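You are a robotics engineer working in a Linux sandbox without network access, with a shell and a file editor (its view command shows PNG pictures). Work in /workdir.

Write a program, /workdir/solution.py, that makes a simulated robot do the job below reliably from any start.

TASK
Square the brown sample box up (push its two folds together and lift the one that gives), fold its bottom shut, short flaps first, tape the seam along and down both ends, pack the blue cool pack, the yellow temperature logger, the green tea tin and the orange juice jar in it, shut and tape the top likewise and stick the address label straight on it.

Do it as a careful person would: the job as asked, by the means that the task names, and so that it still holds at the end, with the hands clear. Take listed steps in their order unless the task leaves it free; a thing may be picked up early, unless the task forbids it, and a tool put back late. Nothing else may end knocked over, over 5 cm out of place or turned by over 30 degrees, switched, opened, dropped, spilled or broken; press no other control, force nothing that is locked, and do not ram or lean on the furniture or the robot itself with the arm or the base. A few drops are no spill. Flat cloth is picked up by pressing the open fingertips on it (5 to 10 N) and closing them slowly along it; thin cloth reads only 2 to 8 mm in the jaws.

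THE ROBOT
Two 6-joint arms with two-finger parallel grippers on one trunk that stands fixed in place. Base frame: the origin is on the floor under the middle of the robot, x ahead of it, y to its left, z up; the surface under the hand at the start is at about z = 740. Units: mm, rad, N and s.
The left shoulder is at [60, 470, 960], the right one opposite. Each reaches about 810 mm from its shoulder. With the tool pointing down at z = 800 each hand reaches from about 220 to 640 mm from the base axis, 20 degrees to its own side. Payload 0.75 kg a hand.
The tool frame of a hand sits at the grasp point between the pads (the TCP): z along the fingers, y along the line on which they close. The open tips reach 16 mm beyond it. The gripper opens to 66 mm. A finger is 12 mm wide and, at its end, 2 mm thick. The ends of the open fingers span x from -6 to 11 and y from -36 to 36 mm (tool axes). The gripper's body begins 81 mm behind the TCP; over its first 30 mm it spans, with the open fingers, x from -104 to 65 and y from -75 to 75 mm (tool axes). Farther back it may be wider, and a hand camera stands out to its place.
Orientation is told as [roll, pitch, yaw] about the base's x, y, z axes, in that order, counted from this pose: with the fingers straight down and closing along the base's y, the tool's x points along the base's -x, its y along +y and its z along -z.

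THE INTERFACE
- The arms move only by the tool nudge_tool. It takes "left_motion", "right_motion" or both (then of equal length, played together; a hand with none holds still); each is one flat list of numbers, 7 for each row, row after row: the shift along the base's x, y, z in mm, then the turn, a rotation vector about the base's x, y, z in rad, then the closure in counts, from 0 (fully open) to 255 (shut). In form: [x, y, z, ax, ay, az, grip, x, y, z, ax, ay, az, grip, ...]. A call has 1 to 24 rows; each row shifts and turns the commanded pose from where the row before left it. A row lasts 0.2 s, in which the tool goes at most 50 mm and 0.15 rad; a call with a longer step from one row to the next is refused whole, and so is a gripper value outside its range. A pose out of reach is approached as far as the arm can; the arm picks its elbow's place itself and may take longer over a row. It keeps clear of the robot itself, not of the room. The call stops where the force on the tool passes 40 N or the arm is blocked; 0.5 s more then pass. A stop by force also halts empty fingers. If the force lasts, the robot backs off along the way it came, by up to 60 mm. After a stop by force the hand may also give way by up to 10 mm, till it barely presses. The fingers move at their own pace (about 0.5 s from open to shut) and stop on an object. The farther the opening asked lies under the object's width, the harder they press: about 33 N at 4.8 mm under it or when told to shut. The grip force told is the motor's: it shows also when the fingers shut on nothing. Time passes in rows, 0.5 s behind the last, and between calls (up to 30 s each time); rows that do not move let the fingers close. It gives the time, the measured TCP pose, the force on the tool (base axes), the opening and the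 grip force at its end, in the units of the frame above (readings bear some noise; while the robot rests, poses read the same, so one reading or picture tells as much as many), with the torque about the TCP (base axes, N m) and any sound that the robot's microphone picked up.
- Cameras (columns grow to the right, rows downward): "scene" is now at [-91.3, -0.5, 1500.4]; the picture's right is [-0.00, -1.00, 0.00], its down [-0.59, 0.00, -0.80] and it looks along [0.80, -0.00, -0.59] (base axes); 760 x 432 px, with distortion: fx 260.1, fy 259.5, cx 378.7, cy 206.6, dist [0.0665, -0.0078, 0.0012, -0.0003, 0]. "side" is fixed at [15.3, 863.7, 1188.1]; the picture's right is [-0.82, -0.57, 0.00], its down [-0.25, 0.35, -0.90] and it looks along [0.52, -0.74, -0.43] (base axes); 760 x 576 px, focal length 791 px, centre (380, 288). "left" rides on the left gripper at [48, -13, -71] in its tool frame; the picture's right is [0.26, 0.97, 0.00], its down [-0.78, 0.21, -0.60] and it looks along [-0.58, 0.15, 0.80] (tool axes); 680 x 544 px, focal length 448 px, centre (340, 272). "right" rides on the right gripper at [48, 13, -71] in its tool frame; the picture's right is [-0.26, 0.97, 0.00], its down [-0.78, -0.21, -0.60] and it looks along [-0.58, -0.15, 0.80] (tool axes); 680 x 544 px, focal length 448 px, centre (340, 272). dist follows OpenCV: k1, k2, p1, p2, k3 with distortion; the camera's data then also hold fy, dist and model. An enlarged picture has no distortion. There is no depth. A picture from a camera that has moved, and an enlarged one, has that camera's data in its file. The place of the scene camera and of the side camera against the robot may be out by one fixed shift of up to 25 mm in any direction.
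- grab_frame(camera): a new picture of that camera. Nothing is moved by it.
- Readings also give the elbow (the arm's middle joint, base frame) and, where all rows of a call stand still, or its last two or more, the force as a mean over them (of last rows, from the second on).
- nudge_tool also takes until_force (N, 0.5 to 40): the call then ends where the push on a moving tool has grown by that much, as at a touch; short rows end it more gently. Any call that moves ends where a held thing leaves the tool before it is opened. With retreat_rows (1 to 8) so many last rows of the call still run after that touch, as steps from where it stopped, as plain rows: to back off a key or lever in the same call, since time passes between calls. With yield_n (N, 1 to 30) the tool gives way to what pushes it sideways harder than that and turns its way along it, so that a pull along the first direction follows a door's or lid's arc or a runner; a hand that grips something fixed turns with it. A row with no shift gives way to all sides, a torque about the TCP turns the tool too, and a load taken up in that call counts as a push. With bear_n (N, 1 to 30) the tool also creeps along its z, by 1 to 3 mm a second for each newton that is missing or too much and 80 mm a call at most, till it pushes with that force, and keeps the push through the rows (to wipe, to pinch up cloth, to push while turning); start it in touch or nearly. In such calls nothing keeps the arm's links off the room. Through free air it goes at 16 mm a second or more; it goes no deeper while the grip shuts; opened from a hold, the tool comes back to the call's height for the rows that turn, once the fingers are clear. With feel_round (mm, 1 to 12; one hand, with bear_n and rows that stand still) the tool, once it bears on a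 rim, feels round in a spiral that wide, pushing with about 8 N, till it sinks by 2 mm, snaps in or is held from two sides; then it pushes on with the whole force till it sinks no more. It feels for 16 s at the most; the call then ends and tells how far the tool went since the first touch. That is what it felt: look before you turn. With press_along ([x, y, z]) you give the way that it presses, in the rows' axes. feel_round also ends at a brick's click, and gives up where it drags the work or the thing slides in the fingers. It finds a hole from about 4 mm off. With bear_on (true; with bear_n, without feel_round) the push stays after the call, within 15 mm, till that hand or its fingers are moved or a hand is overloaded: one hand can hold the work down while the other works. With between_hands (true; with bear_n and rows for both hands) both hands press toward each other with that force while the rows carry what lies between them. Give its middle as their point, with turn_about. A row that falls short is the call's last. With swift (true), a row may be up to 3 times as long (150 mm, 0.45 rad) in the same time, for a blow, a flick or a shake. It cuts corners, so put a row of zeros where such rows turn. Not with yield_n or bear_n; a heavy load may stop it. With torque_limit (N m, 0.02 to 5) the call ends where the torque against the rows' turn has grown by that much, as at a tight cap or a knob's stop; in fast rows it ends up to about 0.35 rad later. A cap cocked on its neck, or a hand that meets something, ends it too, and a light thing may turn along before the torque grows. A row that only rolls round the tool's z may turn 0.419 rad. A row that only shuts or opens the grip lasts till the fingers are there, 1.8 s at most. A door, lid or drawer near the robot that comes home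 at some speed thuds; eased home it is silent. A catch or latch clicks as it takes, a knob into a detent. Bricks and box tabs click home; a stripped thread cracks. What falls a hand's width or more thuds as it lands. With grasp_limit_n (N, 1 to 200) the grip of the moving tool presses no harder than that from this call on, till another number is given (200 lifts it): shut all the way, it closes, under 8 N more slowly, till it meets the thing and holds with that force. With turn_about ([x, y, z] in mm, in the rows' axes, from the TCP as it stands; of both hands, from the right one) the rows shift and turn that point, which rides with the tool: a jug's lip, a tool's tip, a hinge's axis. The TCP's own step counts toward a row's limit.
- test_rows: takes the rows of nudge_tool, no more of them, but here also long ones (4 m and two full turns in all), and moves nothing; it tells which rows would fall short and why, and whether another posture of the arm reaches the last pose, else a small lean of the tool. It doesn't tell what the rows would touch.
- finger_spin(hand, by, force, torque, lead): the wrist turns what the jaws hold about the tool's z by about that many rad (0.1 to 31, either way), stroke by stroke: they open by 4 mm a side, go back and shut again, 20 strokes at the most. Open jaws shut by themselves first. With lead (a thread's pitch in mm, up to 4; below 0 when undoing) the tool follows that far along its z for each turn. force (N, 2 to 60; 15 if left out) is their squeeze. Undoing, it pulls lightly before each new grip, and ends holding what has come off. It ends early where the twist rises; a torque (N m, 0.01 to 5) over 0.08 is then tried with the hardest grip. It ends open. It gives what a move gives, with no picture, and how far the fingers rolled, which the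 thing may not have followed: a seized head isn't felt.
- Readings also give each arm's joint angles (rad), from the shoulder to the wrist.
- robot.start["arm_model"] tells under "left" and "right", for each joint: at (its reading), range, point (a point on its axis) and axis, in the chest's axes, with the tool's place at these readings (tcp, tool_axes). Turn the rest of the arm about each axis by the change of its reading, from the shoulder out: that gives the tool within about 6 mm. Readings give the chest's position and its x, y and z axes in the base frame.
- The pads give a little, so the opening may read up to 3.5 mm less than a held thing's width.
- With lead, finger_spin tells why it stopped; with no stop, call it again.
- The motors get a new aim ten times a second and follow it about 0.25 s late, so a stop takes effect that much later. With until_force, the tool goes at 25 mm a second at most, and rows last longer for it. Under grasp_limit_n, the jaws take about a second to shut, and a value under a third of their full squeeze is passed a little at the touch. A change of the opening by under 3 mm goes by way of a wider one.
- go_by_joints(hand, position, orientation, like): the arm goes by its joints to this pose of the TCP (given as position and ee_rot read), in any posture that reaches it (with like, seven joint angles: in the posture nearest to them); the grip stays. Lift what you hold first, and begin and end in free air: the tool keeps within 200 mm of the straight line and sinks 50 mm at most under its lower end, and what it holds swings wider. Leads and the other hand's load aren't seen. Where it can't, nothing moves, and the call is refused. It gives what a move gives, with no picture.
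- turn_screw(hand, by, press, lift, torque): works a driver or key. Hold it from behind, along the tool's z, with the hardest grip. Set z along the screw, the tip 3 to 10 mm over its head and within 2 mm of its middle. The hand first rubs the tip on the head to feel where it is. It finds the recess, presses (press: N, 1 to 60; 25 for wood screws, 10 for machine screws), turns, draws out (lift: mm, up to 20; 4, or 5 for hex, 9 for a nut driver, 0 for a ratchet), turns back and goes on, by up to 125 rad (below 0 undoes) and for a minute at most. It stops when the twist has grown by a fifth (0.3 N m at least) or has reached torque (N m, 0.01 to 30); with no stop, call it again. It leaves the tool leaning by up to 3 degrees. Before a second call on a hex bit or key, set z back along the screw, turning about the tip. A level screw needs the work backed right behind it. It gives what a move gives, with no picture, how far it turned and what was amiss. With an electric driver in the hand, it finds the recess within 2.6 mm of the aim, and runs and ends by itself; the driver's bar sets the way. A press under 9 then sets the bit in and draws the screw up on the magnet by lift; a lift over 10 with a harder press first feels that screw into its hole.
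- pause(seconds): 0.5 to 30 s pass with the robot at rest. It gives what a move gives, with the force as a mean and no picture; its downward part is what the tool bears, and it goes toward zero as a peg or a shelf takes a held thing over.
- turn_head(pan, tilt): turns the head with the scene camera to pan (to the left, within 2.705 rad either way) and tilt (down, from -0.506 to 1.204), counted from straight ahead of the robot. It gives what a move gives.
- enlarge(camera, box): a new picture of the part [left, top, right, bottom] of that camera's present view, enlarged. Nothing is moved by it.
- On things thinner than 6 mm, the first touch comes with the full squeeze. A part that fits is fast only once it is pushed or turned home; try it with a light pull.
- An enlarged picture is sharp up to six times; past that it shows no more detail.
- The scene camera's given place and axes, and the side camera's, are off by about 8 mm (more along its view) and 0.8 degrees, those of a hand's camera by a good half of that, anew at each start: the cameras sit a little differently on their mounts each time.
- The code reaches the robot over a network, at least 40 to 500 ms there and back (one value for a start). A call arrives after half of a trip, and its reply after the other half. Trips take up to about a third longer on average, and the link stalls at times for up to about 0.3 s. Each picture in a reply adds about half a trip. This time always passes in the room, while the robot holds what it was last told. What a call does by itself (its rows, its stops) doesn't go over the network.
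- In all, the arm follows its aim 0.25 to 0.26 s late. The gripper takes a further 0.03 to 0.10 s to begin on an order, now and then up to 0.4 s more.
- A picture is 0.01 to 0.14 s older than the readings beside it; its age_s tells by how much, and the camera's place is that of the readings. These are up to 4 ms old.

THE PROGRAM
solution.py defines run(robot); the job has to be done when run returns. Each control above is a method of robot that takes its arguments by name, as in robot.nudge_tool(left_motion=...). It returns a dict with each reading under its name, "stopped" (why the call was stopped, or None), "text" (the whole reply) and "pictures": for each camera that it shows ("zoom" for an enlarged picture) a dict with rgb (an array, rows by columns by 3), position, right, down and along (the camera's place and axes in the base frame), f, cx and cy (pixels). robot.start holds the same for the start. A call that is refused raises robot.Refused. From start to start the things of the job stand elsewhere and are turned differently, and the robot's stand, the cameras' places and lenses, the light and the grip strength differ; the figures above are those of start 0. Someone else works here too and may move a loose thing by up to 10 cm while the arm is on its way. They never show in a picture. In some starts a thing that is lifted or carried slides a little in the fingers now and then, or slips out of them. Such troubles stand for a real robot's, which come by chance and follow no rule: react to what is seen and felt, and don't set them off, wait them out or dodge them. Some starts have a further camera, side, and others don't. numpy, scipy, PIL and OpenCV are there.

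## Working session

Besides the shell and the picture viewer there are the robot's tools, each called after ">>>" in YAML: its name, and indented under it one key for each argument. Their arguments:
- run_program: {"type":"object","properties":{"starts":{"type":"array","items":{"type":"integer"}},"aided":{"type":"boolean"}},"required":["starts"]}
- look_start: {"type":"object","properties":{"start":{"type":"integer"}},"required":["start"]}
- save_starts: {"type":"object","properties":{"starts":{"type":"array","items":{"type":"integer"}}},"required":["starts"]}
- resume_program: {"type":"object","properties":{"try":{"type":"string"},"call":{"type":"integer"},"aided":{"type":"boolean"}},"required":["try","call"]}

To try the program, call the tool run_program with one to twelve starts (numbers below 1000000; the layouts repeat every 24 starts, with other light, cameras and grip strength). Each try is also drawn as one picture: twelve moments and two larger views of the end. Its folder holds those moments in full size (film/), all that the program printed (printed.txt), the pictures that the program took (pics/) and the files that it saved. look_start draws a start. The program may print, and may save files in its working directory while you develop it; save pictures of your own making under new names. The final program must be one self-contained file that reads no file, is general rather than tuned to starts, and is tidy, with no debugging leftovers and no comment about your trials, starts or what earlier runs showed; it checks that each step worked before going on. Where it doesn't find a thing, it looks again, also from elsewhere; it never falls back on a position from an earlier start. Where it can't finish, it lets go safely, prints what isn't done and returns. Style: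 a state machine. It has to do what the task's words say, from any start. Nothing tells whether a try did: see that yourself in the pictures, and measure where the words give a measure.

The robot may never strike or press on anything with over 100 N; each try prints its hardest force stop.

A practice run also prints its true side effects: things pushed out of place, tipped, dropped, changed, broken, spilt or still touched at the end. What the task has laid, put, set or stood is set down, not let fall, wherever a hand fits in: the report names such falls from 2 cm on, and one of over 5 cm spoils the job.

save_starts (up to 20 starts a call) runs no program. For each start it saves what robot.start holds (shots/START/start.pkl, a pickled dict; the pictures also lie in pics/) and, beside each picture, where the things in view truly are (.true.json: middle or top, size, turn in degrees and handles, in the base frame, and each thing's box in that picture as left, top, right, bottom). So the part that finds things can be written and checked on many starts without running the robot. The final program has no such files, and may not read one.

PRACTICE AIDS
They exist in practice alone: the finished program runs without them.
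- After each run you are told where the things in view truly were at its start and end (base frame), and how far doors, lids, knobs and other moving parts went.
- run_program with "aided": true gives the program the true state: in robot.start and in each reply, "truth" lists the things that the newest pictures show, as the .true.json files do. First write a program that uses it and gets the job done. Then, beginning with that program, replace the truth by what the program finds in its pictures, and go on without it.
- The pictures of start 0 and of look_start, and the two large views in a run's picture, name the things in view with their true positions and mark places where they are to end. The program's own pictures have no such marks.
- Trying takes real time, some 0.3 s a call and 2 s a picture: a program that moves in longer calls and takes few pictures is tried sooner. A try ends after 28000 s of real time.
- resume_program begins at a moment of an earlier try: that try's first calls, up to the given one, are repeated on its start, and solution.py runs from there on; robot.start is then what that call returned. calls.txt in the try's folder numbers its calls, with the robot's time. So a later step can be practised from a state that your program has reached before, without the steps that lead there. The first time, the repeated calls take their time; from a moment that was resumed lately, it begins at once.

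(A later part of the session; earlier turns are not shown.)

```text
truly, at the start (base frame, mm): brown sample box middle [415.0, 20.0, 742.0], turned -90.0 degrees; blue cool pack middle [495.0, 310.0, 752.0], turned -104.0 degrees; brown sample box inside top [370.0, 20.0, 828.0], turned -90.0 degrees; yellow temperature logger middle [399.0, 330.0, 750.0], turned -90.0 degrees; green tea tin middle [407.0, 213.0, 760.0], turned 166.0 degrees; orange juice jar middle [250.0, 317.0, 770.0], turned -123.0 degrees; address label middle [410.0, -540.0, 815.0], turned -90.0 degrees; brown sample box back bottom flap middle [321.0, -150.0, 752.0], turned to 0.0 degrees (shut 90.0, open 0.0); brown sample box back wall middle [415.0, -150.0, 752.0], turned to 178.0 degrees (shut 90.0, open 0.0); brown sample box right bottom flap middle [325.0, -185.0, 745.0], turned to -0.0 degrees (shut 90.0, open 0.0); brown sample box front bottom flap middle [321.0, 20.0, 742.0], turned to 0.0 degrees (shut 90.0, open 0.0); brown sample box right wall middle [415.0, -185.0, 745.0], turned to 2.0 degrees (shut 90.0, open 0.0); brown sample box left bottom flap middle [325.0, 55.0, 749.0], turned to 0.0 degrees (shut 90.0, open 0.0); brown sample box left wall middle [415.0, 55.0, 749.0], turned to 2.0 degrees (shut 90.0, open 0.0); brown sample box back top flap middle [509.0, -150.0, 752.0], turned to 0.0 degrees (shut 90.0, open 0.0); brown sample box right top flap middle [505.0, -185.0, 745.0], turned to -0.0 degrees (shut 90.0, open 0.0)
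truly, at the end (base frame, mm): brown sample box middle [470.0, 521.0, 792.0], turned 10.0 degrees; blue cool pack middle [485.0, 426.0, 759.0], turned 10.0 degrees; brown sample box inside top [485.0, 435.0, 748.0], turned 10.0 degrees; yellow temperature logger middle [489.0, 421.0, 781.0], turned 6.0 degrees; green tea tin middle [474.0, 489.0, 763.0], turned 6.0 degrees; orange juice jar middle [493.0, 373.0, 774.0], turned -80.0 degrees; address label middle [410.0, -540.0, 815.0], turned -90.0 degrees; brown sample box front top flap middle [475.0, 492.0, 875.0], turned to 43.1 degrees (shut 90.0, open 0.0); brown sample box left top flap middle [407.0, 422.0, 841.0], turned to 87.4 degrees (shut 90.0, open 0.0); brown sample box left wall middle [365.0, 415.0, 792.0], turned to 89.7 degrees (shut 90.0, open 0.0); brown sample box back top flap middle [494.0, 384.0, 869.0], turned to 53.3 degrees (shut 90.0, open 0.0); label feeder middle [436.0, -540.0, 777.0], turned -90.0 degrees; brown sample box left bottom flap middle [407.0, 422.0, 745.0], turned to 89.8 degrees (shut 90.0, open 0.0); brown sample box right top flap middle [562.0, 448.0, 841.0], turned to 87.7 degrees (shut 90.0, open 0.0); brown sample box back wall middle [500.0, 350.0, 792.0], turned to 90.3 degrees (shut 90.0, open 0.0); brown sample box front bottom flap middle [477.0, 478.0, 742.0], turned to 90.0 degrees (shut 90.0, open 0.0)
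truly, parts that move: brown sample box back bottom flap turns from 90 (shut) to 0 (open) degrees: 0 at the start, 0 to 90.3 on the way, 90 at the end; brown sample box back wall turns from 90 (shut) to 0 (open) degrees: 178 at the start, 45.3 to 178 on the way, 90.3 at the end; brown sample box right bottom flap turns from 90 (shut) to 0 (open) degrees: -0 at the start, -0 to 158.5 on the way, 89.8 at the end; brown sample box front bottom flap turns from 90 (shut) to 0 (open) degrees: 0 at the start, 0 to 90.3 on the way, 90 at the end; brown sample box right wall turns from 90 (shut) to 0 (open) degrees: 2 at the start, 2 to 134.7 on the way, 89.7 at the end; brown sample box left bottom flap turns from 90 (shut) to 0 (open) degrees: 0 at the start, 0 to 158.7 on the way, 89.8 at the end; brown sample box left wall turns from 90 (shut) to 0 (open) degrees: 2 at the start, 2 to 134.7 on the way, 89.7 at the end; brown sample box back top flap turns from 90 (shut) to 0 (open) degrees: 0 at the start, -70.4 to 90.3 on the way, 53.3 at the end
441 Trouble in check_gun: stopped in row 12 (right hand): the held thing left the tool
484 Trouble in take_gun: I cannot find the tape gun
533 Trouble in take_gun: I cannot find the tape gun
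578 Trouble in take_gun: I cannot find the tape gun
620 Trouble in take_gun: I cannot find the tape gun
  q4=2.44 at 0/9 approach/_fip/finds_in_place/swing/swing [486. 433. -80.]
627 Trouble in hold_shut: the left arm does not reach
  q4=2.44 at 0/9 approach/_fip/finds_in_place/swing/swing [486. 433. -80.]
632 Trouble in hold_shut: the left arm does not reach
Not done: shut and tape its top, stick the label on straight, put the tape gun back in its place
ended in done top call 641
real 1126 cpu 57

start 142: the program ran to its end; ended at 1103 s after 576 calls; force stops 0; side effects: none; picture: runs/073_start142/film.png
truly, at the start (base frame, mm): brown sample box middle [351.0, 118.0, 742.0], turned -76.0 degrees; blue cool pack middle [614.0, 90.0, 752.0], turned -85.0 degrees; brown sample box inside top [308.0, 107.0, 828.0], turned -76.0 degrees; yellow temperature logger middle [424.0, 436.0, 750.0], turned 12.0 degrees; green tea tin middle [374.0, 322.0, 760.0], turned -105.0 degrees; orange juice jar middle [296.0, 336.0, 770.0], turned 8.0 degrees; address label middle [454.0, -512.0, 815.0], turned -70.0 degrees; brown sample box back wall middle [391.0, -47.0, 752.0], turned to 178.0 degrees (shut 90.0, open 0.0); brown sample box back bottom flap middle [300.0, -69.0, 752.0], turned to 0.0 degrees (shut 90.0, open 0.0); brown sample box back top flap middle [483.0, -25.0, 752.0], turned to 0.0 degrees (shut 90.0, open 0.0); brown sample box front bottom flap middle [260.0, 96.0, 742.0], turned to 0.0 degrees (shut 90.0, open 0.0); brown sample box left wall middle [343.0, 152.0, 749.0], turned to 2.0 degrees (shut 90.0, open 0.0); brown sample box left bottom flap middle [256.0, 131.0, 749.0], turned to 0.0 degrees (shut 90.0, open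 0.0); brown sample box front top flap middle [443.0, 140.0, 742.0], turned to 0.0 degrees (shut 90.0, open 0.0); brown sample box left top flap middle [431.0, 173.0, 749.0], turned to 0.0 degrees (shut 90.0, open 0.0); red tape gun middle [472.0, -248.0, 769.0], turned 21.0 degrees
truly, at the end (base frame, mm): brown sample box middle [427.0, 51.0, 792.0], turned -44.0 degrees; blue cool pack middle [363.0, -18.0, 759.0], turned -44.0 degrees; brown sample box inside top [367.0, -11.0, 748.0], turned -44.0 degrees; yellow temperature logger middle [358.0, -18.0, 781.0], turned -45.0 degrees; green tea tin middle [407.0, 31.0, 763.0], turned 71.0 degrees; orange juice jar middle [323.0, -56.0, 774.0], turned 136.0 degrees; address label middle [336.0, -41.0, 845.0], turned -133.0 degrees; label feeder middle [478.0, -503.0, 777.0], turned -70.0 degrees; red tape gun middle [470.0, -246.0, 769.0], turned 23.0 degrees
truly, parts that move: brown sample box back wall turns from 90 (shut) to 0 (open) degrees: 178 at the start, 45 to 178 on the way, 90.2 at the end; brown sample box back bottom flap turns from 90 (shut) to 0 (open) degrees: 0 at the start, 0 to 90.4 on the way, 90 at the end; brown sample box back top flap turns from 90 (shut) to 0 (open) degrees: 0 at the start, -70.5 to 90.4 on the way, 90.3 at the end; brown sample box front bottom flap turns from 90 (shut) to 0 (open) degrees: 0 at the start, 0 to 90.4 on the way, 90 at the end; brown sample box left wall turns from 90 (shut) to 0 (open) degrees: 2 at the start, 2 to 135 on the way, 89.8 at the end; brown sample box left bottom flap turns from 90 (shut) to 0 (open) degrees: 0 at the start, 0 to 158.9 on the way, 89.7 at the end; brown sample box front top flap turns from 90 (shut) to 0 (open) degrees: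 0 at the start, -69.3 to 90.4 on the way, 90.2 at the end; brown sample box left top flap turns from 90 (shut) to 0 (open) degrees: 0 at the start, 0 to 158.9 on the way, 90 at the end
hang q 0.87 b 60 askew 0.5
label q 1.0 [-3.   2.1  0.7]
The parcel is done.
ended in done top call 576
real 1037 cpu 44

start 143: the program ran to its end; ended at 1195 s after 551 calls; force stops 0; side effects: none; picture: runs/073_start143/film.png
truly, at the start (base frame, mm): brown sample box middle [385.0, 104.0, 742.0], turned -70.0 degrees; blue cool pack middle [559.0, 427.0, 752.0], turned 155.0 degrees; brown sample box inside top [343.0, 89.0, 828.0], turned -70.0 degrees; yellow temperature logger middle [646.0, 229.0, 750.0], turned 32.0 degrees; green tea tin middle [308.0, 325.0, 760.0], turned -1.0 degrees; orange juice jar middle [316.0, 433.0, 770.0], turned 53.0 degrees; address label middle [448.0, -493.0, 815.0], turned -92.0 degrees; brown sample box back bottom flap middle [354.0, -87.0, 752.0], turned to 0.0 degrees (shut 90.0, open 0.0); brown sample box back wall middle [442.0, -56.0, 752.0], turned to 178.0 degrees (shut 90.0, open 0.0); brown sample box front bottom flap middle [296.0, 73.0, 742.0], turned to 0.0 degrees (shut 90.0, open 0.0); brown sample box left bottom flap middle [288.0, 107.0, 749.0], turned to 0.0 degrees (shut 90.0, open 0.0); brown sample box back top flap middle [530.0, -24.0, 752.0], turned to 0.0 degrees (shut 90.0, open 0.0); brown sample box left wall middle [373.0, 137.0, 749.0], turned to 2.0 degrees (shut 90.0, open 0.0); brown sample box front top flap middle [473.0, 136.0, 742.0], turned to 0.0 degrees (shut 90.0, open 0.0); brown sample box left top flap middle [458.0, 168.0, 749.0], turned to 0.0 degrees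 (shut 90.0, open 0.0); red tape gun middle [442.0, -296.0, 769.0], turned -1.0 degrees
truly, at the end (base frame, mm): brown sample box middle [410.0, 42.0, 792.0], turned -42.0 degrees; blue cool pack middle [350.0, -27.0, 759.0], turned 138.0 degrees; brown sample box inside top [352.0, -23.0, 748.0], turned -42.0 degrees; yellow temperature logger middle [348.0, -29.0, 781.0], turned -43.0 degrees; green tea tin middle [391.0, 21.0, 763.0], turned 153.0 degrees; orange juice jar middle [309.0, -69.0, 774.0], turned -132.0 degrees; address label middle [320.0, -54.0, 845.0], turned -132.0 degrees; label feeder middle [475.0, -493.0, 777.0], turned -92.0 degrees; red tape gun middle [442.0, -296.0, 769.0], turned 0.0 degrees
truly, parts that move: brown sample box back bottom flap turns from 90 (shut) to 0 (open) degrees: 0 at the start, 0 to 90.3 on the way, 90 at the end; brown sample box back wall turns from 90 (shut) to 0 (open) degrees: 178 at the start, 45 to 178 on the way, 89.7 at the end; brown sample box front bottom flap turns from 90 (shut) to 0 (open) degrees: 0 at the start, 0 to 90.3 on the way, 90 at the end; brown sample box left bottom flap turns from 90 (shut) to 0 (open) degrees: 0 at the start, 0 to 158.9 on the way, 89.7 at the end; brown sample box back top flap turns from 90 (shut) to 0 (open) degrees: 0 at the start, -72.6 to 90.4 on the way, 90.3 at the end; brown sample box left wall turns from 90 (shut) to 0 (open) degrees: 2 at the start, 2 to 135 on the way, 90.3 at the end; brown sample box front top flap turns from 90 (shut) to 0 (open) degrees: 0 at the start, -67.6 to 90.4 on the way, 90.1 at the end; brown sample box left top flap turns from 90 (shut) to 0 (open) degrees: 0 at the start, 0 to 158.7 on the way, 90 at the end
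284 Trouble in pack: a pose was out of reach
294 Trouble in check_packed: the temperature logger is not in the box
hang q 0.83 b 45 askew -1.1
label q 1.0 [-2.7  0.1  0.2]
The parcel is done.
ended in done top call 551
real 1067 cpu 41
```

```bash
cd /workdir && wc -l src/*.py dev/job.py
```

```text
   134 src/10_geometry.py
   398 src/20_arm.py
   164 src/30_vision.py
   144 src/40_calibrate.py
   350 src/50_things.py
   126 src/55_paths.py
   915 src/60_job.py
   116 dev/job.py
  2347 total
```

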